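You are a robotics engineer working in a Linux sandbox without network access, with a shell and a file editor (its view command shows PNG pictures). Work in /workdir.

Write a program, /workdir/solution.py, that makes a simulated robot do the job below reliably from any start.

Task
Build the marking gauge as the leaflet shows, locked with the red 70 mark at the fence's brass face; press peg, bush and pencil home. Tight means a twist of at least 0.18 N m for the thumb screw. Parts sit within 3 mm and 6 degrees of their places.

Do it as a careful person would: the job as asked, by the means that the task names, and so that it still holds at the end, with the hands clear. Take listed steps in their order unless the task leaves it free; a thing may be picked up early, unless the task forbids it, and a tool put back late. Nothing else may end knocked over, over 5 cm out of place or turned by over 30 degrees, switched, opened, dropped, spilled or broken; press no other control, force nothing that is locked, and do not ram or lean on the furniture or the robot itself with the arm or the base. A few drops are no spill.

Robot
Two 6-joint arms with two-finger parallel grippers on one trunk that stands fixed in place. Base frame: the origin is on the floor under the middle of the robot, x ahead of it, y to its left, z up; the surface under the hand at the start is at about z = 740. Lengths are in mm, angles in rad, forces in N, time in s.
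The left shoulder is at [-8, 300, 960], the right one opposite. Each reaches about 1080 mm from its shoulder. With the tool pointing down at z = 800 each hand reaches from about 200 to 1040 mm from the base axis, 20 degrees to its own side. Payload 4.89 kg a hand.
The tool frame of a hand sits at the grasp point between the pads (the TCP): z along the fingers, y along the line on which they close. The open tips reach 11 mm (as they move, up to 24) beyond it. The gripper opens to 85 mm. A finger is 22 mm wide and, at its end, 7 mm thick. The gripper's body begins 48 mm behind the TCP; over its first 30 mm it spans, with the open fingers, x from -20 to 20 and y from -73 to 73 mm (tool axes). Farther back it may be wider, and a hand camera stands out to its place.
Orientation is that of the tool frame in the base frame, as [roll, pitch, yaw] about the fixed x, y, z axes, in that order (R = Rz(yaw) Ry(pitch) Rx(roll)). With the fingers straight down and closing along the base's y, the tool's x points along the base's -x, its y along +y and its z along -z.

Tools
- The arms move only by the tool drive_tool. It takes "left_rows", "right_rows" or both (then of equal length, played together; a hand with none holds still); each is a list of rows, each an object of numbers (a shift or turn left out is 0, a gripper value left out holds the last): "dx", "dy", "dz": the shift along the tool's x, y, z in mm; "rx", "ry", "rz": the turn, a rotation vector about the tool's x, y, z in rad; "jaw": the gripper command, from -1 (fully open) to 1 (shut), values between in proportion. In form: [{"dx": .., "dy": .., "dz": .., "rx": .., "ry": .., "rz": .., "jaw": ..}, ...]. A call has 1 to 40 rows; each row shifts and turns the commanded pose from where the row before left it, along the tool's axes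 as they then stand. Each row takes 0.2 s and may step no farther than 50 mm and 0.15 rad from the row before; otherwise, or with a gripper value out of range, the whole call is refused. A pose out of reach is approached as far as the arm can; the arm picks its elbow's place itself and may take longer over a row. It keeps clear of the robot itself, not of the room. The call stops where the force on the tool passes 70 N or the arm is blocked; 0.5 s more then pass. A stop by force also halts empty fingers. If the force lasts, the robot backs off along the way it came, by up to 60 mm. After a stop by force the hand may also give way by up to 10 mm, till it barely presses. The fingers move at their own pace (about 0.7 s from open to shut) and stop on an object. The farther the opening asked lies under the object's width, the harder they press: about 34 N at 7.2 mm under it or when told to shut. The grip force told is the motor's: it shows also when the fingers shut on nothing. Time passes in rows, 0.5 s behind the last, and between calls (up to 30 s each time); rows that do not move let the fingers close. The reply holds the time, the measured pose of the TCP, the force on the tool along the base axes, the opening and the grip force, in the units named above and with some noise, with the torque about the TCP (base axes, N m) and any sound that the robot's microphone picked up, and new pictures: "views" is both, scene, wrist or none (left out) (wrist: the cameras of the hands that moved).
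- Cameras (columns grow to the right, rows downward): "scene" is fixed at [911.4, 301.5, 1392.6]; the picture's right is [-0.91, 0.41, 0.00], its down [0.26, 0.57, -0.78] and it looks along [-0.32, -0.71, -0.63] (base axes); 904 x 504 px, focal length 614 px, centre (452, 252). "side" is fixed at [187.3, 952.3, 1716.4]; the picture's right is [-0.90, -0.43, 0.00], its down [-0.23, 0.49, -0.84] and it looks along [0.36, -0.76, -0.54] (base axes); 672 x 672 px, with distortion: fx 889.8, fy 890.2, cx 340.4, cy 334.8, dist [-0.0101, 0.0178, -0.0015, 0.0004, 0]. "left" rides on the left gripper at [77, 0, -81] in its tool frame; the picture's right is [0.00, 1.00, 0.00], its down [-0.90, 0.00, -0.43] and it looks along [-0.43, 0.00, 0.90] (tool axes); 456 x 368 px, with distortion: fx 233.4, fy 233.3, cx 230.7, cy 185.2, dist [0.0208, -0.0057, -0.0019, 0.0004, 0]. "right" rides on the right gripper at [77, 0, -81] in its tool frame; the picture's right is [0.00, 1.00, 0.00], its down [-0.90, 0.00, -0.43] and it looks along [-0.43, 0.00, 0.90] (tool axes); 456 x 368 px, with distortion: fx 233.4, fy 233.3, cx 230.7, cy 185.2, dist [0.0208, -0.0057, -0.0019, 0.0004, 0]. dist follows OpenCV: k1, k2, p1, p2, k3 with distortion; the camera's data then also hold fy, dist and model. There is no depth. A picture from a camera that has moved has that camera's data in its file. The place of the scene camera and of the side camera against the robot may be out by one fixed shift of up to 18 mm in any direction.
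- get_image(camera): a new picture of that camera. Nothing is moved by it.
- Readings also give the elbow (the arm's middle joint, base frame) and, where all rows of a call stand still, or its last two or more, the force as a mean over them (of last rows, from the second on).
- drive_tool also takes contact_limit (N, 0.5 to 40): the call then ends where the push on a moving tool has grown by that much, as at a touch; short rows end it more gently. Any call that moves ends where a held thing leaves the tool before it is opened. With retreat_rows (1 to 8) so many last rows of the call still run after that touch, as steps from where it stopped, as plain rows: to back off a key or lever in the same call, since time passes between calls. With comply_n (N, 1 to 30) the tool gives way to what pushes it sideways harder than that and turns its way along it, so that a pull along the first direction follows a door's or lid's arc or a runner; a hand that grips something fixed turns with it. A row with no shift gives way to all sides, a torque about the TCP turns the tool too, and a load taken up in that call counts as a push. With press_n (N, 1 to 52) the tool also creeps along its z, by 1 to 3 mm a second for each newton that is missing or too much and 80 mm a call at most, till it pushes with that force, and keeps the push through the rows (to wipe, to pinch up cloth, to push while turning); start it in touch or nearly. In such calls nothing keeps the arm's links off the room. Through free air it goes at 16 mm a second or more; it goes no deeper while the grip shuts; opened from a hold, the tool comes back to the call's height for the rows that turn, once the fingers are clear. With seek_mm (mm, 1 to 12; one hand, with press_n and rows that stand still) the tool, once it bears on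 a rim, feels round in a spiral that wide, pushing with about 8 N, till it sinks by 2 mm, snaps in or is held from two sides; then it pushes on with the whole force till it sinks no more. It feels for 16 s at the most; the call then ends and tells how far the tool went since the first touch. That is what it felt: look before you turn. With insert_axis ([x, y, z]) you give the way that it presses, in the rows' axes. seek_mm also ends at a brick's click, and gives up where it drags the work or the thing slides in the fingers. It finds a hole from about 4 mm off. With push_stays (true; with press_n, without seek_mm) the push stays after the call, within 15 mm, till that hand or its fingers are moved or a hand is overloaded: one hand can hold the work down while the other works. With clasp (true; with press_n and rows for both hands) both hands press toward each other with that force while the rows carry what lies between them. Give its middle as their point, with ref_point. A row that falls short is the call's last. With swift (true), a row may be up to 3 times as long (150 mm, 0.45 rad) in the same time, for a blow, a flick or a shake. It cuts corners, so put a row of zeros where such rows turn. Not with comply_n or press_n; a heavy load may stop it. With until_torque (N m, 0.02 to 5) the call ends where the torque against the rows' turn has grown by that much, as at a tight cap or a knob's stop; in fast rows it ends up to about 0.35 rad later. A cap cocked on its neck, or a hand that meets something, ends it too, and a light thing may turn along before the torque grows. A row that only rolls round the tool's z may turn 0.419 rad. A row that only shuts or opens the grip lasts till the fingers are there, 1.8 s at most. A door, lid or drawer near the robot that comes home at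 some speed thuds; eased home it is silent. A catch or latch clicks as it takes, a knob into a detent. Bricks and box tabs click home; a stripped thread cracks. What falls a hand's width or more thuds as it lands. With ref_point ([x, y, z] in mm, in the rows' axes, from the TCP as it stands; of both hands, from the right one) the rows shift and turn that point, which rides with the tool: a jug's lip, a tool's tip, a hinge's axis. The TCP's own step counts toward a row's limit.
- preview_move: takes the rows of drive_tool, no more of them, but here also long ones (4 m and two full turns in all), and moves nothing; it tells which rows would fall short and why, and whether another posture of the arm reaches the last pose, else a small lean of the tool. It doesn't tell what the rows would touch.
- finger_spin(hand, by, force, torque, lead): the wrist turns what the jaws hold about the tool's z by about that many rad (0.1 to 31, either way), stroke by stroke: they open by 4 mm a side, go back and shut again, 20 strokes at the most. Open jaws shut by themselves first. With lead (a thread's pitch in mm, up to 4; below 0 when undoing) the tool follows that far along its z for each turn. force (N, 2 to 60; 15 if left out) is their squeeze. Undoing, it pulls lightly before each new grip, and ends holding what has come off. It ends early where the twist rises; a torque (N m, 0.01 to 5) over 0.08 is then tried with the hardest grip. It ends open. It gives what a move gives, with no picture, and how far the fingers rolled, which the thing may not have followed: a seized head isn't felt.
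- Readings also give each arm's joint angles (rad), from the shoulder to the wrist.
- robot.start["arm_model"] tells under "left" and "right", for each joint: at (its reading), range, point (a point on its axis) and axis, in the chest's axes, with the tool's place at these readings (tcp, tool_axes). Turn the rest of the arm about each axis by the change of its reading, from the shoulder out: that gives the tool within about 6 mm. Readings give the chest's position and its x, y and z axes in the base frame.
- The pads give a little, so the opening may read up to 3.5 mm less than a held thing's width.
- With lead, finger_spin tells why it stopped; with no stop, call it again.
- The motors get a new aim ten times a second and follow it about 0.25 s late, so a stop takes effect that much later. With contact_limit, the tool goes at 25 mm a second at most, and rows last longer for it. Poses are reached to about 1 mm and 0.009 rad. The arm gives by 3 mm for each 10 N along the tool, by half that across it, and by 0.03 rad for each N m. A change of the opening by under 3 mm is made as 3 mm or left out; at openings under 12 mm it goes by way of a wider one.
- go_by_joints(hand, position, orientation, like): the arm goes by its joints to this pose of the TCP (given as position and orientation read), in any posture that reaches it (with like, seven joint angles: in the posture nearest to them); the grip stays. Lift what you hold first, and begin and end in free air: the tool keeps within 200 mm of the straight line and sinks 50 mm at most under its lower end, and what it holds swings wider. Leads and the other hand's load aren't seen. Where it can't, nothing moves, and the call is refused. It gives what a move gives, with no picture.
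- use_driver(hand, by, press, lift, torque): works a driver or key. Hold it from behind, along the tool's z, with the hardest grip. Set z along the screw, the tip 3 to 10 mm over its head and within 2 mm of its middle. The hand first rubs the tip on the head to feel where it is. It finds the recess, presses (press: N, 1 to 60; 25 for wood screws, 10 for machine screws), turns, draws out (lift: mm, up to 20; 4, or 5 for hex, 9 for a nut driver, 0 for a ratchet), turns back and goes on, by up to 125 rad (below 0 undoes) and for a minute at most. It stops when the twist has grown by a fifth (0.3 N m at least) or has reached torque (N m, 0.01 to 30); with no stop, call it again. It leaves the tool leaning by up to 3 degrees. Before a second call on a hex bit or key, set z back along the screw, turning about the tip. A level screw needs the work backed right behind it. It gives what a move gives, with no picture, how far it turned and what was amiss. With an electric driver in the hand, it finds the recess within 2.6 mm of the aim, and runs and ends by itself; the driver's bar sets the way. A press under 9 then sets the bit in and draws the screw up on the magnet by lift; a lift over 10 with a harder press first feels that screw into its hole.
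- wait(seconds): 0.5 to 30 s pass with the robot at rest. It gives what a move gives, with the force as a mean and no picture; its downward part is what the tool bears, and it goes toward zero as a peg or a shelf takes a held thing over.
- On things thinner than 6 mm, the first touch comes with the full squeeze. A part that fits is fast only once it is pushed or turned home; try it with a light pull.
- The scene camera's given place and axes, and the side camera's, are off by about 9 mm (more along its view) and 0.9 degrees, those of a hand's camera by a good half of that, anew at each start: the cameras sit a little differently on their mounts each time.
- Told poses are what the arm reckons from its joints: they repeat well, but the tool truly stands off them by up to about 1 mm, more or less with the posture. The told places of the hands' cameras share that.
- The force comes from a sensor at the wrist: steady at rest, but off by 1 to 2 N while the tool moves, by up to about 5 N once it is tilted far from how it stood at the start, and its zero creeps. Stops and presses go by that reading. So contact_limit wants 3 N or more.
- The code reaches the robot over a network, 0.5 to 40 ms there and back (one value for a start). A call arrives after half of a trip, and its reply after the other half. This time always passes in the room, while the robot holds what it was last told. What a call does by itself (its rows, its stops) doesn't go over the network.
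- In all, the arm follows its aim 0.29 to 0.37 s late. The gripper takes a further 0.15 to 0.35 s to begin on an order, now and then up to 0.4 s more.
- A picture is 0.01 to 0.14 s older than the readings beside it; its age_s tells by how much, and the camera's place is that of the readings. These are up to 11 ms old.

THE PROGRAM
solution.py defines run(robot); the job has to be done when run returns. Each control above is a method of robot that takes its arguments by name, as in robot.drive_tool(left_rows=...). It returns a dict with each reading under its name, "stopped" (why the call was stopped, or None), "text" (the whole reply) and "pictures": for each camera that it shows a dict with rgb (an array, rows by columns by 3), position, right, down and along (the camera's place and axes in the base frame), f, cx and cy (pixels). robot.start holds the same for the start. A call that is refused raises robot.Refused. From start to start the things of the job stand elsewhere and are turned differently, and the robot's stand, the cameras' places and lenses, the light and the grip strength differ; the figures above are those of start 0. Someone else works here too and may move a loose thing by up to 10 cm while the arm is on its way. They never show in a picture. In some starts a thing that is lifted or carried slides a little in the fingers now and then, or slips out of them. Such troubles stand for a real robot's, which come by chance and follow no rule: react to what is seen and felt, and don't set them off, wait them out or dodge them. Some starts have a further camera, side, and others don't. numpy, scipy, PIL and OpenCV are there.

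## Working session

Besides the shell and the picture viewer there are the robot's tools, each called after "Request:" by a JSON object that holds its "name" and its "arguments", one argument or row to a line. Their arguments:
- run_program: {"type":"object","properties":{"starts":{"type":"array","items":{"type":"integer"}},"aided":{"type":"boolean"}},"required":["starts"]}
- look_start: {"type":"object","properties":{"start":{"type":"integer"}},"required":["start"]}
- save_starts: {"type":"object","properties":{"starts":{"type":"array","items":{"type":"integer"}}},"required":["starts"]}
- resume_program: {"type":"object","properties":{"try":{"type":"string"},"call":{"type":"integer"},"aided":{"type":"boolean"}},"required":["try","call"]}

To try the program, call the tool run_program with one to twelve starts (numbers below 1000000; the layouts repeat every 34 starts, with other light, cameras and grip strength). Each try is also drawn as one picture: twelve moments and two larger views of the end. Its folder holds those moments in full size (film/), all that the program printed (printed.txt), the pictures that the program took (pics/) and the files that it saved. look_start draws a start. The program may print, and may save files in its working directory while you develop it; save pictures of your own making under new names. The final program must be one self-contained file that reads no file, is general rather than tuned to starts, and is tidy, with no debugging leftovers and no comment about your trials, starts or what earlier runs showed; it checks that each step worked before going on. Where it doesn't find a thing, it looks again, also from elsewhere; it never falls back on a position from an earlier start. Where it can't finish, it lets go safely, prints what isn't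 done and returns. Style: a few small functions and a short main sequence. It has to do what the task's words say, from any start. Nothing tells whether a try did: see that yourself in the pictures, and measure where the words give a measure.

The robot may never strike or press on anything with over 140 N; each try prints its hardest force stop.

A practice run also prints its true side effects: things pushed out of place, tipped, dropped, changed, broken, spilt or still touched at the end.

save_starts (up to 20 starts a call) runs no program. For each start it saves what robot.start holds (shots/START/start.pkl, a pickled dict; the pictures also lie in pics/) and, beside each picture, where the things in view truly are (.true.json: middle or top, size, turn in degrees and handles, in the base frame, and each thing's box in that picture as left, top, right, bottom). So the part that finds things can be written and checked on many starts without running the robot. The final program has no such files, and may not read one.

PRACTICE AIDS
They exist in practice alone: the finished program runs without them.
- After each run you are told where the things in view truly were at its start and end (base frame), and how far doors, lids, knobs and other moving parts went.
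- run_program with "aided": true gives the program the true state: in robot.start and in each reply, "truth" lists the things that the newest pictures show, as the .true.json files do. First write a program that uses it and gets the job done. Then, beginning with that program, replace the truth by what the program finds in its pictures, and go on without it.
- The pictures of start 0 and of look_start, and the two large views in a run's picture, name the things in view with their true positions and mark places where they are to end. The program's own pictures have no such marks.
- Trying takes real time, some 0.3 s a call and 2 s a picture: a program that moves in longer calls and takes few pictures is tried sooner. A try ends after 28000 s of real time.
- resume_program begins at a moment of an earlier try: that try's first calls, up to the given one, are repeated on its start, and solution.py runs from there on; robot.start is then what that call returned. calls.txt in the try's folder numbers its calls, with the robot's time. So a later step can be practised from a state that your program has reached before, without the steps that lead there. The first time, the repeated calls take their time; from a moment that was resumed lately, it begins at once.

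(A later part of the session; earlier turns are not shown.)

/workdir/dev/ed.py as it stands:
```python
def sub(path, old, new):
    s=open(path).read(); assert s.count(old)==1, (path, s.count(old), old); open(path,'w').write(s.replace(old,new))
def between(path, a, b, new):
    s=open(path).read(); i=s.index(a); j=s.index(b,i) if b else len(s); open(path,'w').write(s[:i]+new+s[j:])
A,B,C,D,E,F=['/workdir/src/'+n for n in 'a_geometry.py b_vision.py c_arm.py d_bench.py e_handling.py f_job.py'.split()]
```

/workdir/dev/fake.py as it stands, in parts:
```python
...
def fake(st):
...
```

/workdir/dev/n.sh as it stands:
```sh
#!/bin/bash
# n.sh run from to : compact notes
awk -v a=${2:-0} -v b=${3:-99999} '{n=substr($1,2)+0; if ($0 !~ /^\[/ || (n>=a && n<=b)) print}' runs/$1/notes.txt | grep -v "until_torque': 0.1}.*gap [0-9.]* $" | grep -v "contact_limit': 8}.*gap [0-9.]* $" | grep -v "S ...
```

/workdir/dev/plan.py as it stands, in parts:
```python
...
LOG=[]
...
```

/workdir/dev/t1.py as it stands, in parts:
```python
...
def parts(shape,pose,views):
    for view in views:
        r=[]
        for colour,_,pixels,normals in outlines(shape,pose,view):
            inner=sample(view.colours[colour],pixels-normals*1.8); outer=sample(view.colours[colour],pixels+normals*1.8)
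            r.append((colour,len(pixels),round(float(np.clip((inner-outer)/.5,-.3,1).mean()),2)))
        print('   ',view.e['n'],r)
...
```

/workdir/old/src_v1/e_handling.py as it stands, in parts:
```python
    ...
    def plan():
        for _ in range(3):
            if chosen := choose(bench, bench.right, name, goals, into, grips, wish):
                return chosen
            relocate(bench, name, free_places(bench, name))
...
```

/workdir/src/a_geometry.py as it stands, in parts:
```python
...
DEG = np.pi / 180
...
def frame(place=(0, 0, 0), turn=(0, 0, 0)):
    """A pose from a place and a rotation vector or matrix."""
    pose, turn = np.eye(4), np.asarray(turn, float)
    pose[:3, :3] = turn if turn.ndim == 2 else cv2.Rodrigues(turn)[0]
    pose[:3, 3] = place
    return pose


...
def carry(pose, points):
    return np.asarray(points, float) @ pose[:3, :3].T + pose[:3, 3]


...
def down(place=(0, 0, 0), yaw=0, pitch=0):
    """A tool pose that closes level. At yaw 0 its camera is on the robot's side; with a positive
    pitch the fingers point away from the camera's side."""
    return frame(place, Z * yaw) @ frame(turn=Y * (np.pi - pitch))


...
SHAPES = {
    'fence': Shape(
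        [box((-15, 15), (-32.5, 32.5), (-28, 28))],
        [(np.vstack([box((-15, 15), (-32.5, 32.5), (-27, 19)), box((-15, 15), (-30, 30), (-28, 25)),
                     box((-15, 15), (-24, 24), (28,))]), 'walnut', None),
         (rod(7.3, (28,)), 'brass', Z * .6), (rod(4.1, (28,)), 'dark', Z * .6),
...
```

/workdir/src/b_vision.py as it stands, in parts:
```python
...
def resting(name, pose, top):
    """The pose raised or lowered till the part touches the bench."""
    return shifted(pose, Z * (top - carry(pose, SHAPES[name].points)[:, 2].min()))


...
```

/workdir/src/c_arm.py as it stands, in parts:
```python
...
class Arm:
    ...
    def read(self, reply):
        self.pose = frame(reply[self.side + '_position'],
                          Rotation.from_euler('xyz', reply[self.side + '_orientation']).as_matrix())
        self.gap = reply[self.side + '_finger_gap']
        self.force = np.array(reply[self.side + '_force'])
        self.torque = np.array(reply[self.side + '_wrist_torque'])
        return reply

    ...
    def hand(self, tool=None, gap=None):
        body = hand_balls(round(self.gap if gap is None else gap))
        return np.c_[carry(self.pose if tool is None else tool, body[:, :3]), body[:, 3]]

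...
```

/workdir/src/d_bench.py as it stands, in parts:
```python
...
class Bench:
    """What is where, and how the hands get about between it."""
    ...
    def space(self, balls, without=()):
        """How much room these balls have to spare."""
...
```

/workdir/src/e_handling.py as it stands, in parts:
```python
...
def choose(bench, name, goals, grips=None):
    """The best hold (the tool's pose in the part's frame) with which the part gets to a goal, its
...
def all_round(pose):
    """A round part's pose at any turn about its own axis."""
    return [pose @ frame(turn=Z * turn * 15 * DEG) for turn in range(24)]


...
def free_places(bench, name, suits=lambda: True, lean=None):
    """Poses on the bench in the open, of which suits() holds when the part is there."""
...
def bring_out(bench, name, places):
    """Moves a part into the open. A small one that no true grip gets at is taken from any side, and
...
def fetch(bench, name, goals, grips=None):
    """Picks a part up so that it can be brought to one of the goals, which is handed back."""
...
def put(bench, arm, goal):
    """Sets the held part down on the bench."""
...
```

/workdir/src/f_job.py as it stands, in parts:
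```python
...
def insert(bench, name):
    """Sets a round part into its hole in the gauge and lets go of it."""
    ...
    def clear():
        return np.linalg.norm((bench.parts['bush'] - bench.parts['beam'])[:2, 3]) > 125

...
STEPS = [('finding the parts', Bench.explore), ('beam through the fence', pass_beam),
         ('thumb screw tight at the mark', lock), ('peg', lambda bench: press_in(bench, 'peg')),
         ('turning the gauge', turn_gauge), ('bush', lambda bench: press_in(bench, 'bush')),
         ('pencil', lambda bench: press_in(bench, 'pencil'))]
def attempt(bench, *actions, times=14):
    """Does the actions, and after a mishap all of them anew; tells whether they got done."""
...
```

```bash
cd /workdir && export OMP_NUM_THREADS=1 && sed -n 85,100p src/e_handling.py && sed -n 160,205p src/e_handling.py && cat > dev/plan7.py <<'EOF'
# coverage of dropped parts: plan7.py name from to
__name__='x'
ARGS=__import__('sys').argv[1:]; __import__('sys').argv[1:]=[]
exec(open('/workdir/dev/plan.py').read())
import copy
Bench.recover=lambda s,n:s.lost.discard(n)
def print(*a,**k):
    if not str(a[0]).startswith('Mishap'): __builtins__.print(*a,**k)
name=ARGS[0]; k={'screw':2,'peg':3,'bush':5,'pencil':6}[name]
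base={}
def state(st):
    if st not in base:
        b=fake(st); b.robot.Refused=Trouble; b.robot.start=None
        b.right.pose=b.right.aim=down((b.parts['holder'][0,3]-100,-380,1000))
        for _,step in STEPS[1:k]: assert attempt(b,tidy,step,times=2)
        base[st]=b
    return copy.deepcopy(base[st])
n=bad=0
for seed in (range(int(ARGS[1]),int(ARGS[2])) if len(ARGS)==3 else map(int,ARGS[2:])):
    g=np.random.default_rng(seed); st=int(g.choice([12,3,8,26])); b=state(st); x,y=b.parts['holder'][:2,3]
    stances=SHAPES[name].seeds[0][3]; i=0 if g.random()<.6 else int(g.integers(len(stances)))
    while True:
        zone=g.random()
        p=np.array([x+g.uniform(-70,100),y+g.uniform(-130,220),0]) if zone<.6 else np.array([x+g.uniform(-420,-240),g.uniform(-380,-80),0]) if zone<.85 else np.array([x+g.uniform(-400,100),y+g.uniform(-130,480),0])
        yaw=g.uniform(0,6.3); T=resting(name,frame(p,Z*yaw)@stances[i],740.); sk=carry(T,SHAPES[name].skin)
        if b.space(np.c_[sk,np.zeros(len(sk))],('bench',name))>-1 and cdist(sk,b.left.hand()[:,:3]).min()>14: break
    b.parts[name]=T; LOG.clear(); t0=time.time()
    b.right.pose=b.right.aim=down((x-190,y+80,930)); b.right.gap=30
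    ok=attempt(b,tidy,STEPS[k][1],times=3); n+=1; bad+=not ok
    if not ok or len(ARGS)>3: print(seed,st,'ok' if ok else 'FAIL','rel',(T[:2,3]-(x,y)).round(),'stance',i,'yaw',round(yaw/DEG),' '.join(LOG)[:110],f'cpu {time.time()-t0:.0f}',flush=True)
print(name,'failed',bad,'of',n)
EOF
(timeout 560 python3 dev/plan7.py bush 0 80 > /tmp/c1.txt 2>&1 &  timeout 560 python3 dev/plan7.py peg 0 80 > /tmp/c2.txt 2>&1; wait); cat /tmp/c1.txt /tmp/c2.txt
```

```text
def vacant(bench, name, pose, margin):
    skin = carry(pose, SHAPES[name].skin)
    return bench.space(np.c_[skin, [margin] * len(skin)], (name, 'bench')) > 0


def free_places(bench, name, suits=lambda: True, lean=None):
    """Poses on the bench in the open, of which suits() holds when the part is there."""
    x, now, found = bench.parts['holder'][0, 3], bench.parts[name], []
    stance = (leaning(lean) if lean else SHAPES[name].seeds[0][3])[0]
    for dx, y, yaw in box((-160, -110, -200), (-300, -250, -350, -200, -400), (135, 225, 90, 270, 45, 315)):
        pose = bench.parts[name] = resting(name, frame((x + dx, y, 0), Z * yaw * DEG) @ stance, bench.top)
        if len(found) < 8 and vacant(bench, name, pose, 40) and suits():
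            found.append(pose)
    bench.parts[name] = now
    return [turn for pose in found for turn in (all_round(pose) if SHAPES[name].round else [pose])]

    take(bench, bench.right, name, hold, width, rough)
    bench.right.move(shifted(bench.right.aim, Z * (45 if name in ('peg', 'pencil') else 18)), step=15)
    return goal


def bring_out(bench, name, places):
    """Moves a part into the open. A small one that no true grip gets at is taken from any side, and
    turns in the fingers."""
    shape, pose = SHAPES[name], bench.parts[name]
    rough = [(shape.seeds[0][1], closing @ pose[:3, :3], width) for width in (20, 36) for closing in rod(1, [0])[:12:2]]
    if chosen := choose(bench, name, places):
        put(bench, bench.right, pick_up(bench, name, *chosen))
    elif shape.round and (chosen := choose(bench, name, places, rough)):
        put(bench, bench.right, pick_up(bench, name, *chosen, rough=True))
        bench.recover(name)


def make_room(bench, name):
    """The left hand slides the gauge away from a part that may have rolled against it or under it."""
    gauge = bench.parts['beam']
    apart = (gauge - bench.parts.get(name, bench.parts['holder']))[0, 3]
    by = X * 50 * np.sign(apart)
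    if (name in bench.lost or abs(apart) < 120) and abs((shifted(gauge, by) - bench.workplace())[0, 3]) < 115:
        bench.left.move(shifted(bench.left.aim, by), step=8)
        bench.left.ease()
        bench.parts['beam'] = shifted(gauge, by)


def fetch(bench, name, goals, grips=None):
    """Picks a part up so that it can be brought to one of the goals, which is handed back."""
    def direct():
        return choose(bench, name, goals, grips)

    if name not in bench.lost:
        if not direct():
            rolled = name == 'beam' and bench.parts[name][2, 2] < .7   # stood on end, it shows its flanks
            bring_out(bench, name, free_places(bench, name, direct, 90 if rolled else None))
        if chosen := direct():
            return pick_up(bench, name, *chosen)
    if bench.mounted:
        make_room(bench, name)
    raise lose(bench, name, 'found where it can be gripped')


def let_go(bench, arm):
    bench.parts.update({name: arm.pose @ pose for name, pose in arm.load.items()})
78 8 FAIL rel [72.  0.] stance 1 yaw 206 TROUBLE the bush is not found where it can be gripped TROUBLE the bush is not found where it can be gripped TR cpu 32
bush failed 1 of 80
```

```bash
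cd /workdir && export OMP_NUM_THREADS=1 && python3 - <<'EOF'
exec(open('dev/ed.py').read())
sub(E,"""            bring_out(bench, name, free_places(bench, name, direct, 90 if rolled else None))
""","""            places = free_places(bench, name, direct, 90 if rolled else None)
            if bench.parts[name][2, 2] < -.9 and not choose(bench, name, places):   # on its head, with no room to turn
                bring_out(bench, name, free_places(bench, name, lean=180))
            bring_out(bench, name, places)
""")
EOF
sed -i 's/i=0 if g.random()<.6 else int(g.integers(len(stances)))/i=0 if g.random()<float(__import__("os").environ.get("LIE",.6)) else int(g.integers(1,len(stances)))/' dev/plan7.py
(LIE=0 timeout 500 python3 dev/plan7.py bush 100 140 > /tmp/c1.txt 2>&1 &  LIE=0 timeout 500 python3 dev/plan7.py peg 100 130 > /tmp/c2.txt 2>&1; wait); cat /tmp/c1.txt /tmp/c2.txt; cat dev/build.sh
```

```text
bush failed 0 of 40
peg failed 0 of 30
#!/bin/bash
# usage: build.sh [extra main file]   (with hooks)
cd /workdir; cat src/*.py $1 dev/hooks.py > solution.py; python3 -c "import ast;ast.parse(open('solution.py').read())"
```

```bash
cd /workdir && export OMP_NUM_THREADS=1 && (timeout 570 python3 dev/plan7.py bush x 78 > /tmp/c0.txt 2>&1; timeout 500 python3 dev/plan7.py screw 0 70 > /tmp/c1.txt 2>&1 &  timeout 500 python3 dev/plan7.py pencil 0 50 > /tmp/c2.txt 2>&1; wait); cat /tmp/c0.txt /tmp/c1.txt /tmp/c2.txt
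```

```text
Traceback (most recent call last):
  File "/workdir/dev/plan7.py", line 19, in <module>
    for seed in (range(int(ARGS[1]),int(ARGS[2])) if len(ARGS)==3 else map(int,ARGS[2:])):
                       ~~~^^^^^^^^^
ValueError: invalid literal for int() with base 10: 'x'
screw failed 0 of 70
Traceback (most recent call last):
  File "/workdir/dev/plan7.py", line 21, in <module>
    stances=SHAPES[name].seeds[0][3]; i=0 if g.random()<float(__import__("os").environ.get("LIE",.6)) else int(g.integers(1,len(stances)))
                                                                                                               ~~~~~~~~~~^^^^^^^^^^^^^^^^
  File "numpy/random/_generator.pyx", line 677, in numpy.random._generator.Generator.integers
  File "numpy/random/_bounded_integers.pyx", line 1334, in numpy.random._bounded_integers._rand_int64
ValueError: low >= high
```

```bash
cd /workdir && export OMP_NUM_THREADS=1 && cat > dev/xhead.py <<'EOF'


# ---- stands the bush on its head behind the holder (practice only)
def _head(bench):
    if bench.parts['bush'][2,2]>-.9:
        put(bench,bench.right,fetch(bench,'bush',free_places(bench,'bush',lean=180)))
    x,y=bench.parts['holder'][:2,3]
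    goal=resting('bush',frame((x+39,y+85,0),Y*np.pi),bench.top)
    put(bench,bench.right,fetch(bench,'bush',all_round(goal)))
    bench.lost.add('bush')
STEPS.insert(5,('head',_head))
EOF
(LIE=1 timeout 560 python3 dev/plan7.py pencil 0 40 > /tmp/c2.txt 2>&1 & LIE=1 timeout 560 python3 dev/plan7.py peg 0 40 > /tmp/c1.txt 2>&1; wait); cat /tmp/c1.txt /tmp/c2.txt; dev/build.sh dev/xhead.py
```

```text
peg failed 0 of 40
12 8 FAIL rel [-40.  -8.] stance 0 yaw 83 TROUBLE the pencil is not found where it can be gripped TROUBLE the pencil is not found where it can be grippe cpu 56
24 3 FAIL rel [-346.  406.] stance 0 yaw 11 TROUBLE the pencil is not found where it can be gripped TROUBLE the pencil is not found where it can be grippe cpu 40
35 12 FAIL rel [-391.  467.] stance 0 yaw 129 TROUBLE the pencil is not found where it can be gripped pencil(60,10) TROUBLE no free way for the right arm pe cpu 19
pencil failed 3 of 40
```

Request:
{"name": "run_program", "arguments": {
  "starts": [12,46]
}}

```text
start 12: the program ran to its end; ended at 1247 s after 792 calls; force stops 0; side effects: none; picture: runs/049_start12/film.png
truly, at the start (base frame, mm): gauge fence middle [561.0, -361.0, 768.0], turned 92.0 degrees; gauge beam middle [691.0, -191.0, 749.0], turned 140.0 degrees; thumb screw middle [779.0, -338.0, 753.0], turned 24.0 degrees; stop peg middle [785.0, -553.0, 775.0], turned -90.0 degrees; pencil bush middle [848.0, -503.0, 750.0], turned -142.0 degrees; pencil stub middle [784.0, -510.0, 786.0], turned -90.0 degrees; handle knob middle [580.0, -10.0, 751.0], turned -90.0 degrees; orange nail tin middle [650.0, -48.0, 769.0], turned -113.0 degrees; yellow nail tin middle [650.0, 30.0, 769.0], turned -130.0 degrees; black nail tin middle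 [728.0, -48.0, 769.0], turned -79.0 degrees; white nail tin middle [728.0, 30.0, 769.0], turned -96.0 degrees; blue nail tin middle [806.0, -48.0, 769.0], turned -45.0 degrees
truly, at the end (base frame, mm): gauge fence middle [456.0, -233.0, 768.0], turned -91.0 degrees; gauge beam middle [456.0, -234.0, 767.0], turned -90.0 degrees; thumb screw middle [456.0, -233.0, 797.0], turned -145.0 degrees; stop peg middle [455.0, -149.0, 776.0], turned 63.0 degrees; pencil bush middle [456.0, -319.0, 773.0], turned 91.0 degrees; pencil stub middle [456.0, -319.0, 788.0], turned -100.0 degrees; handle knob middle [580.0, -10.0, 751.0], turned -90.0 degrees; orange nail tin middle [650.0, -48.0, 769.0], turned -113.0 degrees; yellow nail tin middle [650.0, 30.0, 769.0], turned -130.0 degrees; black nail tin middle [728.0, -48.0, 769.0], turned -79.0 degrees; white nail tin middle [728.0, 30.0, 769.0], turned -96.0 degrees; blue nail tin middle [806.0, -48.0, 769.0], turned -45.0 degrees; red nail tin middle [806.0, 30.0, 769.0], turned -62.0 degrees; tote floor middle [660.0, 220.0, 747.0], turned -90.0 degrees
Mishap: the beam is not where it was.
Mishap: the beam has slipped out of the fingers.
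Mishap: the beam has slipped out of the fingers.
Mishap: the bush has slipped out of the fingers.
Mishap: the bush has slipped out of the fingers.
Mishap: the bush has slipped out of the fingers.
Mishap: the bush has slipped out of the fingers.
Mishap: the bush is not in the fingers.
Mishap: the bush has slipped out of the fingers.
Mishap: the bush has slipped out of the fingers.
Mishap: the bush has slipped out of the fingers.
Mishap: the pencil has slipped out of the fingers.

start 46: the program ran to its end; ended at 739 s after 453 calls; force stops 0; side effects: none; picture: runs/049_start46/film.png
truly, at the start (base frame, mm): gauge fence middle [561.0, -361.0, 768.0], turned 92.0 degrees; gauge beam middle [691.0, -191.0, 749.0], turned 140.0 degrees; thumb screw middle [779.0, -338.0, 753.0], turned 24.0 degrees; stop peg middle [785.0, -553.0, 775.0], turned -90.0 degrees; pencil bush middle [848.0, -503.0, 750.0], turned -142.0 degrees; pencil stub middle [784.0, -510.0, 786.0], turned -90.0 degrees; orange nail tin middle [650.0, -48.0, 769.0], turned -113.0 degrees; handle knob middle [580.0, -10.0, 751.0], turned -90.0 degrees; yellow nail tin middle [650.0, 30.0, 769.0], turned -130.0 degrees; black nail tin middle [728.0, -48.0, 769.0], turned -79.0 degrees; white nail tin middle [728.0, 30.0, 769.0], turned -96.0 degrees; blue nail tin middle [806.0, -48.0, 769.0], turned -45.0 degrees; red nail tin middle [806.0, 30.0, 769.0], turned -62.0 degrees; tote floor middle [660.0, 220.0, 747.0], turned -90.0 degrees; long divider middle [785.0, 190.0, 764.0], turned -90.0 degrees; tote side middle [825.0, 190.0, 764.0], turned -90.0 degrees
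truly, at the end (base frame, mm): gauge fence middle [454.0, -233.0, 768.0], turned -90.0 degrees; gauge beam middle [454.0, -234.0, 767.0], turned -90.0 degrees; thumb screw middle [454.0, -233.0, 797.0], turned -145.0 degrees; stop peg middle [454.0, -149.0, 776.0], turned 14.0 degrees; pencil bush middle [454.0, -319.0, 773.0], turned -91.0 degrees; pencil stub middle [454.0, -319.0, 788.0], turned -86.0 degrees; handle knob middle [580.0, -10.0, 751.0], turned -90.0 degrees; orange nail tin middle [650.0, -48.0, 769.0], turned -113.0 degrees; yellow nail tin middle [650.0, 30.0, 769.0], turned -130.0 degrees; black nail tin middle [728.0, -48.0, 769.0], turned -79.0 degrees; white nail tin middle [728.0, 30.0, 769.0], turned -96.0 degrees; blue nail tin middle [806.0, -48.0, 769.0], turned -45.0 degrees; red nail tin middle [806.0, 30.0, 769.0], turned -62.0 degrees; tote floor middle [660.0, 220.0, 747.0], turned -90.0 degrees
```

```bash
cd /workdir && ls runs/049_start46; W=150 dev/n.sh 049_start46 0 999 | grep -n -i "bush\|head\|step" | tail -32; W=150 dev/n.sh 049_start12 0 9999 | grep -i "take bush\|TROUBLE" | tail -32
```

```text
calls.txt
film
film.png
log.pkl
notes.txt
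pics
printed.txt
solution.py
step0.state
step1.state
step2.state
step3.state
step4.state
step5.state
step6.state
step7.state
1:[0] STEP finding the parts
5:[57] found bush [ 849.3 -504.9 750. ] yaw -144.7 tilt 80.4 [0.9, 0.46, 0.2, 0]
6:[57] STEP beam through the fence
25:[125] STEP thumb screw tight at the mark
37:[231] STEP peg
47:[267] STEP turning the gauge
52:[292] STEP head
53:[292] take bush hold [-15.7 -0. 8.2] width 21 along [ 0. -0. -10.]
54:[295] spot right bush [ 850.2 -503.9 750. ] yaw -143.1 tilt 80.4 0.78 moved [ 0.8 1.1 -0. ]
57:[307] take bush hold [-17.7 -0. -22.3] width 15 along [ 5.6 5.6 -6.1]
58:[310] spot right bush [ 621.7 -306. 750. ] yaw -135.8 tilt 80.4 0.6 moved [-0.3 -3.6 -0. ]
61:[323] take bush hold [ 4. -6.9 -15.4] width 21 along [ 0. 0. -10.]
62:[326] spot right bush [ 624.3 -300.8 754.7] yaw -7.7 tilt 180 0.79 moved [-0.1 -0.8 -0. ]
65:[337] STEP bush
66:[345] found bush [ 823.2 -469.1 754.7] yaw -130.4 tilt 180 [0.91, 0, 0, 0]
68:[347] take bush hold [ 5.7 -5.7 -15.4] width 21 along [ -0. 0. -10.]
69:[350] spot right bush [ 823.4 -468.8 754.7] yaw -100.3 tilt 180 0.81 moved [ 0.2 0.3 -0. ]
72:[366] take bush hold [ 0. 18.4 -20.6] width 15 along [-7.9 -0. -6.1]
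73:[369] spot right bush [ 624.8 -300.6 754.7] yaw -29.6 tilt 180 0.85 moved [ 0.4 -0.6 -0. ]
76:[382] take bush hold [ 0. 12.2 24.1] width 21 along [-4.3 -4.3 -7.9]
77:[385] spot right bush [ 620.6 -300.6 750. ] yaw -143.7 tilt 80.4 0.48 moved [-1.1 1.5 -0. ]
86:[411] STEP pencil
[98] TROUBLE the beam is not where it was
[160] TROUBLE the beam has slipped out of the fingers
[192] TROUBLE the beam has slipped out of the fingers
[433] take bush hold [-15.7 0. 8.2] width 21 along [ -0. -0. -10.]
[442] TROUBLE the bush has slipped out of the fingers
[452] take bush hold [-15.7 0. 8.2] width 21 along [ -0. -0. -10.]
[463] TROUBLE the bush has slipped out of the fingers
[473] take bush hold [-15.7 0. 8.2] width 21 along [ -0. 0. -10.]
[484] take bush hold [-17.7 -0. -22.3] width 15 along [ 5.6 5.6 -6.1]
[500] take bush hold [ 4. -6.9 -15.4] width 21 along [ 0. 0. -10.]
[508] TROUBLE the bush has slipped out of the fingers
[518] take bush hold [-19.2 0. -17.4] width 15 along [-5.7 -2. -7.9]
[525] TROUBLE the bush has slipped out of the fingers
[535] take bush hold [-19.2 -0. -17.4] width 15 along [-5.8 -1.8 -7.9]
[551] TROUBLE the bush is not in the fingers
[560] take bush hold [-15.7 -0. 8.2] width 21 along [ 0. 0. -10.]
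[571] TROUBLE the bush has slipped out of the fingers
[581] take bush hold [-17.7 -0. -22.3] width 15 along [-7.8 1.3 -6.1]
[594] take bush hold [ 0. -8. -15.4] width 21 along [ -0. -0. -10.]
[615] take bush hold [ 7.7 2.1 -15.4] width 21 along [ -0. -0. -10.]
[631] take bush hold [-17.8 4.8 -20.6] width 15 along [ 0. -7.9 -6.1]
[646] take bush hold [-11.8 3.2 24.1] width 21 along [-4.3 -4.3 -7.9]
[653] TROUBLE the bush has slipped out of the fingers
[665] take bush hold [-12.2 0. 24.1] width 21 along [-4.4 -4.2 -7.9]
[674] TROUBLE the bush has slipped out of the fingers
[686] take bush hold [-12.2 -0. 24.1] width 21 along [-5.9 -1.7 -7.9]
[740] TROUBLE the pencil has slipped out of the fingers
```

```bash
cd /workdir && python3 - <<'EOF'
import glob,collections,os
d=collections.defaultdict(list)
for f in sorted(glob.glob('runs/*/printed.txt')):
    r,s=f.split('/')[1].split('_start')
    sol=os.path.dirname(f)+'/solution.py'
    if int(r)<25 or not s.isdigit() or (os.path.exists(sol) and 'injected' in open(sol).read()): continue
    d[int(s)].append(open(f).read().count('slipped'))
print({k:v for k,v in d.items() if any(v)})
print({k:v for k,v in d.items() if not any(v) and len(v)>1})
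print(len(d))
EOF
dev/build.sh
```

```text
{3: [0, 1], 0: [2], 34: [3], 38: [1], 43: [3], 61: [1], 66: [2], 57: [1], 60: [1], 62: [2], 105: [1], 107: [2], 108: [4, 2], 117: [1, 0], 125: [1], 131: [0, 1], 133: [2, 2], 135: [0, 1, 0, 0], 141: [1, 0], 144: [7], 152: [3, 0, 1, 0], 163: [1], 169: [2], 171: [3], 182: [4], 184: [2], 188: [1], 190: [2], 191: [5], 12: [10]}
{31: [0, 0, 0, 0, 0], 33: [0, 0, 0], 20: [0, 0], 8: [0, 0], 46: [0, 0], 140: [0, 0, 0, 0, 0], 147: [0, 0, 0], 149: [0, 0, 0, 0, 0], 155: [0, 0, 0]}
81
```

Request:
{"name": "run_program", "arguments": {
  "starts": [0,34,43,66,108,133,144,152,171,182,190,191]
}}

```text
start 0: the program ran to its end; ended at 1102 s after 702 calls; force stops 0; side effects: none; picture: runs/050_start0/film.png
truly, at the start (base frame, mm): gauge fence middle [850.0, -492.0, 768.0], turned 175.0 degrees; gauge beam middle [585.0, -275.0, 749.0], turned -84.0 degrees; thumb screw middle [823.0, -221.0, 753.0], turned 140.0 degrees; stop peg middle [785.0, -453.0, 775.0], turned -90.0 degrees; pencil bush middle [805.0, -123.0, 750.0], turned 68.0 degrees; pencil stub middle [784.0, -411.0, 786.0], turned -90.0 degrees; orange nail tin middle [650.0, 52.0, 769.0], turned -113.0 degrees; handle knob middle [580.0, 90.0, 751.0], turned -90.0 degrees; yellow nail tin middle [650.0, 130.0, 769.0], turned -130.0 degrees; black nail tin middle [728.0, 52.0, 769.0], turned -79.0 degrees; white nail tin middle [728.0, 130.0, 769.0], turned -96.0 degrees; blue nail tin middle [806.0, 52.0, 769.0], turned -45.0 degrees; red nail tin middle [806.0, 130.0, 769.0], turned -62.0 degrees
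truly, at the end (base frame, mm): gauge fence middle [446.0, -230.0, 768.0], turned -91.0 degrees; gauge beam middle [447.0, -231.0, 767.0], turned -91.0 degrees; thumb screw middle [446.0, -230.0, 797.0], turned -60.0 degrees; stop peg middle [447.0, -146.0, 776.0], turned -145.0 degrees; pencil bush middle [446.0, -316.0, 773.0], turned -16.0 degrees; pencil stub middle [446.0, -316.0, 788.0], turned 164.0 degrees; handle knob middle [580.0, 90.0, 751.0], turned -90.0 degrees; orange nail tin middle [650.0, 52.0, 769.0], turned -113.0 degrees; yellow nail tin middle [650.0, 130.0, 769.0], turned -130.0 degrees; black nail tin middle [728.0, 52.0, 769.0], turned -79.0 degrees; white nail tin middle [728.0, 130.0, 769.0], turned -96.0 degrees; blue nail tin middle [806.0, 52.0, 769.0], turned -45.0 degrees; red nail tin middle [806.0, 130.0, 769.0], turned -62.0 degrees
Mishap: the peg has slipped out of the fingers.
Mishap: the peg has slipped out of the fingers.
Mishap: the bush is cocked in its hole.
Mishap: the bush is not in its hole.
Mishap: the bush is not found where it can be gripped.
Mishap: the bush is not where it was.
Mishap: the bush is not found where it can be gripped.
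Mishap: the bush has slipped out of the fingers.

start 34: the program ran to its end; ended at 616 s after 408 calls; force stops 0; side effects: none; picture: runs/050_start34/film.png
truly, at the start (base frame, mm): gauge fence middle [850.0, -492.0, 768.0], turned 175.0 degrees; gauge beam middle [585.0, -275.0, 749.0], turned -84.0 degrees; thumb screw middle [823.0, -221.0, 753.0], turned 140.0 degrees; stop peg middle [785.0, -453.0, 775.0], turned -90.0 degrees; pencil bush middle [805.0, -122.0, 750.0], turned 68.0 degrees; pencil stub middle [784.0, -410.0, 786.0], turned -90.0 degrees; orange nail tin middle [650.0, 52.0, 769.0], turned -113.0 degrees; handle knob middle [580.0, 90.0, 751.0], turned -90.0 degrees; yellow nail tin middle [650.0, 130.0, 769.0], turned -130.0 degrees; black nail tin middle [728.0, 52.0, 769.0], turned -79.0 degrees
truly, at the end (base frame, mm): gauge fence middle [449.0, -232.0, 768.0], turned -91.0 degrees; gauge beam middle [449.0, -232.0, 767.0], turned -91.0 degrees; thumb screw middle [449.0, -232.0, 797.0], turned 44.0 degrees; stop peg middle [451.0, -147.0, 776.0], turned 31.0 degrees; pencil bush middle [447.0, -317.0, 773.0], turned -154.0 degrees; pencil stub middle [447.0, -317.0, 788.0], turned 163.0 degrees; handle knob middle [580.0, 90.0, 751.0], turned -90.0 degrees; orange nail tin middle [650.0, 52.0, 769.0], turned -113.0 degrees; yellow nail tin middle [650.0, 130.0, 769.0], turned -130.0 degrees; black nail tin middle [728.0, 52.0, 769.0], turned -79.0 degrees; white nail tin middle [728.0, 130.0, 769.0], turned -96.0 degrees; blue nail tin middle [806.0, 52.0, 769.0], turned -45.0 degrees; red nail tin middle [806.0, 130.0, 769.0], turned -62.0 degrees
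Mishap: the screw is not in the fingers.
Mishap: the bush has slipped out of the fingers.

start 43: the program ran to its end; ended at 586 s after 389 calls; force stops 0; side effects: none; picture: runs/050_start43/film.png
truly, at the start (base frame, mm): gauge fence middle [780.0, -130.0, 768.0], turned 9.0 degrees; gauge beam middle [674.0, -186.0, 749.0], turned -112.0 degrees; thumb screw middle [569.0, -264.0, 753.0], turned -156.0 degrees; stop peg middle [785.0, -453.0, 775.0], turned -90.0 degrees; pencil bush middle [741.0, -309.0, 750.0], turned 0.0 degrees; pencil stub middle [784.0, -410.0, 786.0], turned -90.0 degrees; orange nail tin middle [650.0, 52.0, 769.0], turned -113.0 degrees; yellow nail tin middle [650.0, 130.0, 769.0], turned -130.0 degrees; handle knob middle [580.0, 90.0, 751.0], turned -90.0 degrees; black nail tin middle [728.0, 52.0, 769.0], turned -79.0 degrees; white nail tin middle [728.0, 130.0, 769.0], turned -96.0 degrees; blue nail tin middle [806.0, 52.0, 769.0], turned -45.0 degrees; red nail tin middle [806.0, 130.0, 769.0], turned -62.0 degrees; tote floor middle [660.0, 320.0, 747.0], turned -90.0 degrees; long divider middle [785.0, 290.0, 764.0], turned -90.0 degrees
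truly, at the end (base frame, mm): gauge fence middle [456.0, -234.0, 768.0], turned -90.0 degrees; gauge beam middle [456.0, -234.0, 767.0], turned -89.0 degrees; thumb screw middle [456.0, -234.0, 797.0], turned -77.0 degrees; stop peg middle [455.0, -150.0, 776.0], turned 31.0 degrees; pencil bush middle [457.0, -319.0, 773.0], turned -15.0 degrees; pencil stub middle [457.0, -319.0, 788.0], turned -180.0 degrees; orange nail tin middle [650.0, 52.0, 769.0], turned -113.0 degrees; yellow nail tin middle [650.0, 130.0, 769.0], turned -130.0 degrees; black nail tin middle [728.0, 52.0, 769.0], turned -79.0 degrees; white nail tin middle [728.0, 130.0, 769.0], turned -96.0 degrees; blue nail tin middle [806.0, 52.0, 769.0], turned -45.0 degrees; red nail tin middle [806.0, 130.0, 769.0], turned -62.0 degrees

start 66: the program ran to its end; ended at 693 s after 443 calls; force stops 0; side effects: none; picture: runs/050_start66/film.png
truly, at the start (base frame, mm): gauge fence middle [588.0, -381.0, 768.0], turned 120.0 degrees; gauge beam middle [724.0, -219.0, 749.0], turned 136.0 degrees; thumb screw middle [789.0, -333.0, 753.0], turned 1.0 degrees; stop peg middle [735.0, -503.0, 775.0], turned -90.0 degrees; pencil bush middle [782.0, -413.0, 750.0], turned -18.0 degrees; pencil stub middle [734.0, -460.0, 786.0], turned -90.0 degrees; orange nail tin middle [600.0, 2.0, 769.0], turned -113.0 degrees; handle knob middle [530.0, 40.0, 751.0], turned -90.0 degrees; yellow nail tin middle [600.0, 80.0, 769.0], turned -130.0 degrees; black nail tin middle [678.0, 2.0, 769.0], turned -79.0 degrees; white nail tin middle [678.0, 80.0, 769.0], turned -96.0 degrees; blue nail tin middle [756.0, 2.0, 769.0], turned -45.0 degrees
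truly, at the end (base frame, mm): gauge fence middle [405.0, -242.0, 768.0], turned -89.0 degrees; gauge beam middle [405.0, -242.0, 767.0], turned -89.0 degrees; thumb screw middle [405.0, -242.0, 797.0], turned -23.0 degrees; stop peg middle [403.0, -157.0, 776.0], turned 31.0 degrees; pencil bush middle [407.0, -327.0, 773.0], turned 16.0 degrees; pencil stub middle [407.0, -327.0, 788.0], turned -65.0 degrees; handle knob middle [530.0, 40.0, 751.0], turned -90.0 degrees; orange nail tin middle [600.0, 2.0, 769.0], turned -113.0 degrees; yellow nail tin middle [600.0, 80.0, 769.0], turned -130.0 degrees; black nail tin middle [678.0, 2.0, 769.0], turned -79.0 degrees; white nail tin middle [678.0, 80.0, 769.0], turned -96.0 degrees; blue nail tin middle [756.0, 2.0, 769.0], turned -45.0 degrees; red nail tin middle [756.0, 80.0, 769.0], turned -62.0 degrees; tote floor middle [610.0, 270.0, 747.0], turned -90.0 degrees
Mishap: the beam has slipped out of the fingers.
Mishap: the beam has slipped out of the fingers.
Mishap: the bush has slipped out of the fingers.

start 108: the program ran to its end; ended at 839 s after 540 calls; force stops 0; side effects: none; picture: runs/050_start108/film.png
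truly, at the start (base frame, mm): gauge fence middle [781.0, -564.0, 768.0], turned -81.0 degrees; gauge beam middle [643.0, -158.0, 749.0], turned -95.0 degrees; thumb screw middle [524.0, -352.0, 753.0], turned -80.0 degrees; stop peg middle [735.0, -503.0, 775.0], turned -90.0 degrees; pencil bush middle [601.0, -397.0, 750.0], turned -150.0 degrees; pencil stub middle [734.0, -460.0, 786.0], turned -90.0 degrees; orange nail tin middle [600.0, 2.0, 769.0], turned -113.0 degrees; handle knob middle [530.0, 40.0, 751.0], turned -90.0 degrees; yellow nail tin middle [600.0, 80.0, 769.0], turned -130.0 degrees; black nail tin middle [678.0, 2.0, 769.0], turned -79.0 degrees; white nail tin middle [678.0, 80.0, 769.0], turned -96.0 degrees; blue nail tin middle [756.0, 2.0, 769.0], turned -45.0 degrees; red nail tin middle [756.0, 80.0, 769.0], turned -62.0 degrees
truly, at the end (base frame, mm): gauge fence middle [401.0, -236.0, 768.0], turned -90.0 degrees; gauge beam middle [401.0, -236.0, 767.0], turned -90.0 degrees; thumb screw middle [401.0, -236.0, 797.0], turned -130.0 degrees; stop peg middle [401.0, -151.0, 776.0], turned 31.0 degrees; pencil bush middle [402.0, -321.0, 773.0], turned -134.0 degrees; pencil stub middle [402.0, -321.0, 788.0], turned 40.0 degrees; handle knob middle [530.0, 40.0, 751.0], turned -90.0 degrees; orange nail tin middle [600.0, 2.0, 769.0], turned -113.0 degrees; yellow nail tin middle [600.0, 80.0, 769.0], turned -130.0 degrees; black nail tin middle [678.0, 2.0, 769.0], turned -79.0 degrees; white nail tin middle [678.0, 80.0, 769.0], turned -96.0 degrees; blue nail tin middle [756.0, 2.0, 769.0], turned -45.0 degrees; red nail tin middle [756.0, 80.0, 769.0], turned -62.0 degrees; tote floor middle [610.0, 270.0, 747.0],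 turned -90.0 degrees
Mishap: the bush has slipped out of the fingers.
Mishap: the bush has slipped out of the fingers.
Mishap: the pencil has slipped out of the fingers.

start 133: the program ran to its end; ended at 591 s after 410 calls; force stops 0; side effects: none; picture: runs/050_start133/film.png
truly, at the start (base frame, mm): gauge fence middle [539.0, -399.0, 768.0], turned 81.0 degrees; gauge beam middle [755.0, -257.0, 749.0], turned 95.0 degrees; thumb screw middle [756.0, -392.0, 753.0], turned -15.0 degrees; stop peg middle [785.0, -553.0, 775.0], turned -90.0 degrees; pencil bush middle [581.0, -332.0, 750.0], turned -160.0 degrees; pencil stub middle [784.0, -510.0, 786.0], turned -90.0 degrees; handle knob middle [580.0, -10.0, 751.0], turned -90.0 degrees; orange nail tin middle [650.0, -48.0, 769.0], turned -113.0 degrees; yellow nail tin middle [650.0, 30.0, 769.0], turned -130.0 degrees; black nail tin middle [728.0, -48.0, 769.0], turned -79.0 degrees; white nail tin middle [728.0, 30.0, 769.0], turned -96.0 degrees; blue nail tin middle [806.0, -48.0, 769.0], turned -45.0 degrees; red nail tin middle [806.0, 30.0, 769.0], turned -62.0 degrees
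truly, at the end (base frame, mm): gauge fence middle [455.0, -235.0, 768.0], turned -89.0 degrees; gauge beam middle [455.0, -235.0, 767.0], turned -89.0 degrees; thumb screw middle [455.0, -235.0, 797.0], turned -30.0 degrees; stop peg middle [454.0, -150.0, 776.0], turned 16.0 degrees; pencil bush middle [457.0, -320.0, 773.0], turned 137.0 degrees; pencil stub middle [457.0, -320.0, 788.0], turned -162.0 degrees; handle knob middle [580.0, -10.0, 751.0], turned -90.0 degrees; orange nail tin middle [650.0, -48.0, 769.0], turned -113.0 degrees; yellow nail tin middle [650.0, 30.0, 769.0], turned -130.0 degrees; black nail tin middle [728.0, -48.0, 769.0], turned -79.0 degrees; white nail tin middle [728.0, 30.0, 769.0], turned -96.0 degrees; blue nail tin middle [806.0, -48.0, 769.0], turned -45.0 degrees; red nail tin middle [806.0, 30.0, 769.0], turned -62.0 degrees; tote floor middle [660.0, 220.0, 747.0], turned -90.0 degrees
Mishap: the pencil has slipped out of the fingers.

start 144: the program ran to its end; ended at 1016 s after 811 calls; force stops 0; side effects: pg screw on the floor; picture: runs/050_start144/film.png
truly, at the start (base frame, mm): gauge fence middle [747.0, -534.0, 768.0], turned 169.0 degrees; gauge beam middle [874.0, -501.0, 749.0], turned 87.0 degrees; thumb screw middle [772.0, -250.0, 753.0], turned -50.0 degrees; stop peg middle [835.0, -503.0, 775.0], turned -90.0 degrees; pencil bush middle [771.0, -431.0, 750.0], turned -175.0 degrees; pencil stub middle [834.0, -460.0, 786.0], turned -90.0 degrees; handle knob middle [630.0, 40.0, 751.0], turned -90.0 degrees; orange nail tin middle [700.0, 2.0, 769.0], turned -113.0 degrees; yellow nail tin middle [700.0, 80.0, 769.0], turned -130.0 degrees; black nail tin middle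 [778.0, 2.0, 769.0], turned -79.0 degrees; white nail tin middle [778.0, 80.0, 769.0], turned -96.0 degrees; blue nail tin middle [856.0, 2.0, 769.0], turned -45.0 degrees; red nail tin middle [856.0, 80.0, 769.0], turned -62.0 degrees; tote floor middle [710.0, 270.0, 747.0], turned -90.0 degrees
truly, at the end (base frame, mm): gauge fence middle [502.0, -230.0, 768.0], turned 89.0 degrees; gauge beam middle [503.0, -229.0, 767.0], turned 89.0 degrees; thumb screw middle [-206.0, -329.0, 13.0], turned -45.0 degrees; stop peg middle [835.0, -503.0, 775.0], turned -90.0 degrees; pencil bush middle [771.0, -433.0, 750.0], turned -124.0 degrees; pencil stub middle [834.0, -460.0, 786.0], turned -90.0 degrees; handle knob middle [630.0, 40.0, 751.0], turned -90.0 degrees; orange nail tin middle [700.0, 2.0, 769.0], turned -113.0 degrees; yellow nail tin middle [700.0, 80.0, 769.0], turned -130.0 degrees; black nail tin middle [778.0, 2.0, 769.0], turned -79.0 degrees; white nail tin middle [778.0, 80.0, 769.0], turned -96.0 degrees; blue nail tin middle [856.0, 2.0, 769.0], turned -45.0 degrees; red nail tin middle [856.0, 80.0, 769.0], turned -62.0 degrees; tote floor middle [710.0, 270.0, 747.0], turned -90.0 degrees
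Mishap: the beam has slipped out of the fingers.
Mishap: the beam has slipped out of the fingers.
Mishap: the screw has slipped out of the fingers.
Mishap: the screw is not found where it can be gripped.
Mishap: the screw is not found where it can be gripped.
Mishap: the screw is not found where it can be gripped.
Mishap: the screw is not found where it can be gripped.
Mishap: the screw is not found where it can be gripped.
Mishap: the screw is not found where it can be gripped.
Mishap: the screw is not found where it can be gripped.
Mishap: the screw is not found where it can be gripped.
Mishap: the screw is not found where it can be gripped.
Mishap: the screw is not found where it can be gripped.
Mishap: the screw is not where it was.
Mishap: the screw is not found where it can be gripped.
Mishap: the screw is not found where it can be gripped.
Not done: thumb screw tight at the mark; peg; turning the gauge; bush; pencil

start 152: the program ran to its end; ended at 657 s after 421 calls; force stops 0; side effects: none; picture: runs/050_start152/film.png
truly, at the start (base frame, mm): gauge fence middle [609.0, -265.0, 768.0], turned 108.0 degrees; gauge beam middle [697.0, -110.0, 749.0], turned 111.0 degrees; thumb screw middle [639.0, -413.0, 753.0], turned -87.0 degrees; stop peg middle [785.0, -453.0, 775.0], turned -90.0 degrees; pencil bush middle [709.0, -438.0, 750.0], turned -57.0 degrees; pencil stub middle [784.0, -410.0, 786.0], turned -90.0 degrees; orange nail tin middle [650.0, 52.0, 769.0], turned -113.0 degrees; handle knob middle [580.0, 90.0, 751.0], turned -90.0 degrees; yellow nail tin middle [650.0, 130.0, 769.0], turned -130.0 degrees; black nail tin middle [728.0, 52.0, 769.0], turned -79.0 degrees
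truly, at the end (base frame, mm): gauge fence middle [451.0, -231.0, 768.0], turned -89.0 degrees; gauge beam middle [451.0, -231.0, 767.0], turned -89.0 degrees; thumb screw middle [451.0, -231.0, 797.0], turned -77.0 degrees; stop peg middle [450.0, -146.0, 776.0], turned 31.0 degrees; pencil bush middle [452.0, -316.0, 773.0], turned -45.0 degrees; pencil stub middle [452.0, -316.0, 788.0], turned 169.0 degrees; handle knob middle [580.0, 90.0, 751.0], turned -90.0 degrees; orange nail tin middle [650.0, 52.0, 769.0], turned -113.0 degrees; yellow nail tin middle [650.0, 130.0, 769.0], turned -130.0 degrees; black nail tin middle [728.0, 52.0, 769.0], turned -79.0 degrees; white nail tin middle [728.0, 130.0, 769.0], turned -96.0 degrees; blue nail tin middle [806.0, 52.0, 769.0], turned -45.0 degrees; red nail tin middle [806.0, 130.0, 769.0], turned -62.0 degrees
Mishap: the beam has slipped out of the fingers.
Mishap: the bush has slipped out of the fingers.

start 171: the program ran to its end; ended at 776 s after 534 calls; force stops 0; side effects: none; picture: runs/050_start171/film.png
truly, at the start (base frame, mm): gauge fence middle [563.0, -335.0, 768.0], turned 110.0 degrees; gauge beam middle [787.0, -523.0, 749.0], turned -91.0 degrees; thumb screw middle [661.0, -339.0, 753.0], turned 104.0 degrees; stop peg middle [735.0, -553.0, 775.0], turned -90.0 degrees; pencil bush middle [602.0, -487.0, 750.0], turned -71.0 degrees; pencil stub middle [734.0, -510.0, 786.0], turned -90.0 degrees; orange nail tin middle [600.0, -48.0, 769.0], turned -113.0 degrees; handle knob middle [530.0, -10.0, 751.0], turned -90.0 degrees; yellow nail tin middle [600.0, 30.0, 769.0], turned -130.0 degrees; black nail tin middle [678.0, -48.0, 769.0], turned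 -79.0 degrees; white nail tin middle [678.0, 30.0, 769.0], turned -96.0 degrees; blue nail tin middle [756.0, -48.0, 769.0], turned -45.0 degrees; red nail tin middle [756.0, 30.0, 769.0], turned -62.0 degrees
truly, at the end (base frame, mm): gauge fence middle [405.0, -234.0, 768.0], turned -90.0 degrees; gauge beam middle [405.0, -234.0, 767.0], turned -89.0 degrees; thumb screw middle [405.0, -234.0, 797.0], turned -35.0 degrees; stop peg middle [404.0, -149.0, 776.0], turned -139.0 degrees; pencil bush middle [406.0, -319.0, 773.0], turned -88.0 degrees; pencil stub middle [406.0, -319.0, 788.0], turned -162.0 degrees; handle knob middle [530.0, -10.0, 751.0], turned -90.0 degrees; orange nail tin middle [600.0, -48.0, 769.0], turned -113.0 degrees; yellow nail tin middle [600.0, 30.0, 769.0], turned -130.0 degrees; black nail tin middle [678.0, -48.0, 769.0], turned -79.0 degrees; white nail tin middle [678.0, 30.0, 769.0], turned -96.0 degrees; blue nail tin middle [756.0, -48.0, 769.0], turned -45.0 degrees; red nail tin middle [756.0, 30.0, 769.0], turned -62.0 degrees; tote floor middle [610.0, 220.0, 747.0], turned -90.0 degrees
Mishap: the screw has slipped out of the fingers.
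Mishap: the peg has slipped out of the fingers.
Mishap: the peg is not in its hole.
Mishap: the pencil has slipped out of the fingers.

start 182: the program ran to its end; ended at 838 s after 549 calls; force stops 0; side effects: none; picture: runs/050_start182/film.png
truly, at the start (base frame, mm): gauge fence middle [561.0, -361.0, 768.0], turned 92.0 degrees; gauge beam middle [691.0, -191.0, 749.0], turned 140.0 degrees; thumb screw middle [779.0, -338.0, 753.0], turned 24.0 degrees; stop peg middle [785.0, -553.0, 775.0], turned -90.0 degrees; pencil bush middle [848.0, -503.0, 750.0], turned -142.0 degrees; pencil stub middle [784.0, -510.0, 786.0], turned -90.0 degrees; handle knob middle [580.0, -10.0, 751.0], turned -90.0 degrees; orange nail tin middle [650.0, -48.0, 769.0], turned -113.0 degrees; yellow nail tin middle [650.0, 30.0, 769.0], turned -130.0 degrees; black nail tin middle [728.0, -48.0, 769.0], turned -79.0 degrees; white nail tin middle [728.0, 30.0, 769.0], turned -96.0 degrees
truly, at the end (base frame, mm): gauge fence middle [452.0, -229.0, 768.0], turned -90.0 degrees; gauge beam middle [452.0, -229.0, 767.0], turned -89.0 degrees; thumb screw middle [452.0, -229.0, 797.0], turned -135.0 degrees; stop peg middle [451.0, -144.0, 776.0], turned 79.0 degrees; pencil bush middle [452.0, -314.0, 773.0], turned -108.0 degrees; pencil stub middle [452.0, -314.0, 788.0], turned 81.0 degrees; handle knob middle [580.0, -10.0, 751.0], turned -90.0 degrees; orange nail tin middle [650.0, -48.0, 769.0], turned -113.0 degrees; yellow nail tin middle [650.0, 30.0, 769.0], turned -130.0 degrees; black nail tin middle [728.0, -48.0, 769.0], turned -79.0 degrees; white nail tin middle [728.0, 30.0, 769.0], turned -96.0 degrees; blue nail tin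 middle [806.0, -48.0, 769.0], turned -45.0 degrees; red nail tin middle [806.0, 30.0, 769.0], turned -62.0 degrees; tote floor middle [660.0, 220.0, 747.0], turned -90.0 degrees; long divider middle [785.0, 190.0, 764.0], turned -90.0 degrees
Mishap: the beam is not in the fingers.
Mishap: the peg has slipped out of the fingers.
Mishap: the peg has slipped out of the fingers.
Mishap: the peg has slipped out of the fingers.
Mishap: the pencil has slipped out of the fingers.

start 190: the program ran to its end; ended at 693 s after 462 calls; force stops 0; side effects: none; picture: runs/050_start190/film.png
truly, at the start (base frame, mm): gauge fence middle [568.0, -324.0, 768.0], turned -41.0 degrees; gauge beam middle [578.0, -443.0, 749.0], turned -13.0 degrees; thumb screw middle [777.0, -573.0, 753.0], turned 91.0 degrees; stop peg middle [735.0, -503.0, 775.0], turned -90.0 degrees; pencil bush middle [680.0, -191.0, 750.0], turned 178.0 degrees; pencil stub middle [734.0, -460.0, 786.0], turned -90.0 degrees; handle knob middle [530.0, 40.0, 751.0], turned -90.0 degrees; orange nail tin middle [600.0, 2.0, 769.0], turned -113.0 degrees; yellow nail tin middle [600.0, 80.0, 769.0], turned -130.0 degrees
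truly, at the end (base frame, mm): gauge fence middle [407.0, -233.0, 768.0], turned -90.0 degrees; gauge beam middle [407.0, -233.0, 767.0], turned -90.0 degrees; thumb screw middle [407.0, -233.0, 797.0], turned -177.0 degrees; stop peg middle [408.0, -148.0, 776.0], turned 28.0 degrees; pencil bush middle [406.0, -318.0, 773.0], turned 45.0 degrees; pencil stub middle [406.0, -318.0, 788.0], turned 176.0 degrees; handle knob middle [530.0, 40.0, 751.0], turned -90.0 degrees; orange nail tin middle [600.0, 2.0, 769.0], turned -113.0 degrees; yellow nail tin middle [600.0, 80.0, 769.0], turned -130.0 degrees; black nail tin middle [678.0, 2.0, 769.0], turned -79.0 degrees; white nail tin middle [678.0, 80.0, 769.0], turned -96.0 degrees; blue nail tin middle [756.0, 2.0, 769.0], turned -45.0 degrees; red nail tin middle [756.0, 80.0, 769.0], turned -62.0 degrees; tote floor middle [610.0, 270.0, 747.0], turned -90.0 degrees
Mishap: the beam is not in the fingers.
Mishap: the screw has slipped out of the fingers.
Mishap: the bush has slipped out of the fingers.

start 191: the program ran to its end; ended at 830 s after 560 calls; force stops 0; side effects: none; picture: runs/050_start191/film.png
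truly, at the start (base frame, mm): gauge fence middle [814.0, -235.0, 768.0], turned -55.0 degrees; gauge beam middle [820.0, -427.0, 749.0], turned 88.0 degrees; thumb screw middle [910.0, -58.0, 753.0], turned -30.0 degrees; stop peg middle [885.0, -453.0, 775.0], turned -90.0 degrees; pencil bush middle [798.0, -122.0, 750.0], turned 17.0 degrees; pencil stub middle [884.0, -410.0, 786.0], turned -90.0 degrees; handle knob middle [680.0, 90.0, 751.0], turned -90.0 degrees; orange nail tin middle [750.0, 52.0, 769.0], turned -113.0 degrees; yellow nail tin middle [750.0, 130.0, 769.0], turned -130.0 degrees; black nail tin middle [828.0, 52.0, 769.0], turned -79.0 degrees; white nail tin middle [828.0, 130.0, 769.0], turned -96.0 degrees
truly, at the end (base frame, mm): gauge fence middle [549.0, -231.0, 768.0], turned -88.0 degrees; gauge beam middle [550.0, -232.0, 767.0], turned -89.0 degrees; thumb screw middle [549.0, -231.0, 797.0], turned 107.0 degrees; stop peg middle [548.0, -147.0, 776.0], turned 31.0 degrees; pencil bush middle [552.0, -317.0, 773.0], turned 166.0 degrees; pencil stub middle [552.0, -317.0, 788.0], turned -174.0 degrees; handle knob middle [680.0, 90.0, 751.0], turned -90.0 degrees; orange nail tin middle [750.0, 52.0, 769.0], turned -113.0 degrees; yellow nail tin middle [750.0, 130.0, 769.0], turned -130.0 degrees; black nail tin middle [828.0, 52.0, 769.0], turned -79.0 degrees; white nail tin middle [828.0, 130.0, 769.0], turned -96.0 degrees; blue nail tin middle [906.0, 52.0, 769.0], turned -45.0 degrees; red nail tin middle [906.0, 130.0, 769.0], turned -62.0 degrees
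Mishap: the beam is not where it was.
Mishap: the screw has slipped out of the fingers.
Mishap: the screw is not in the fingers.
Mishap: the screw does not go into its hole.
```

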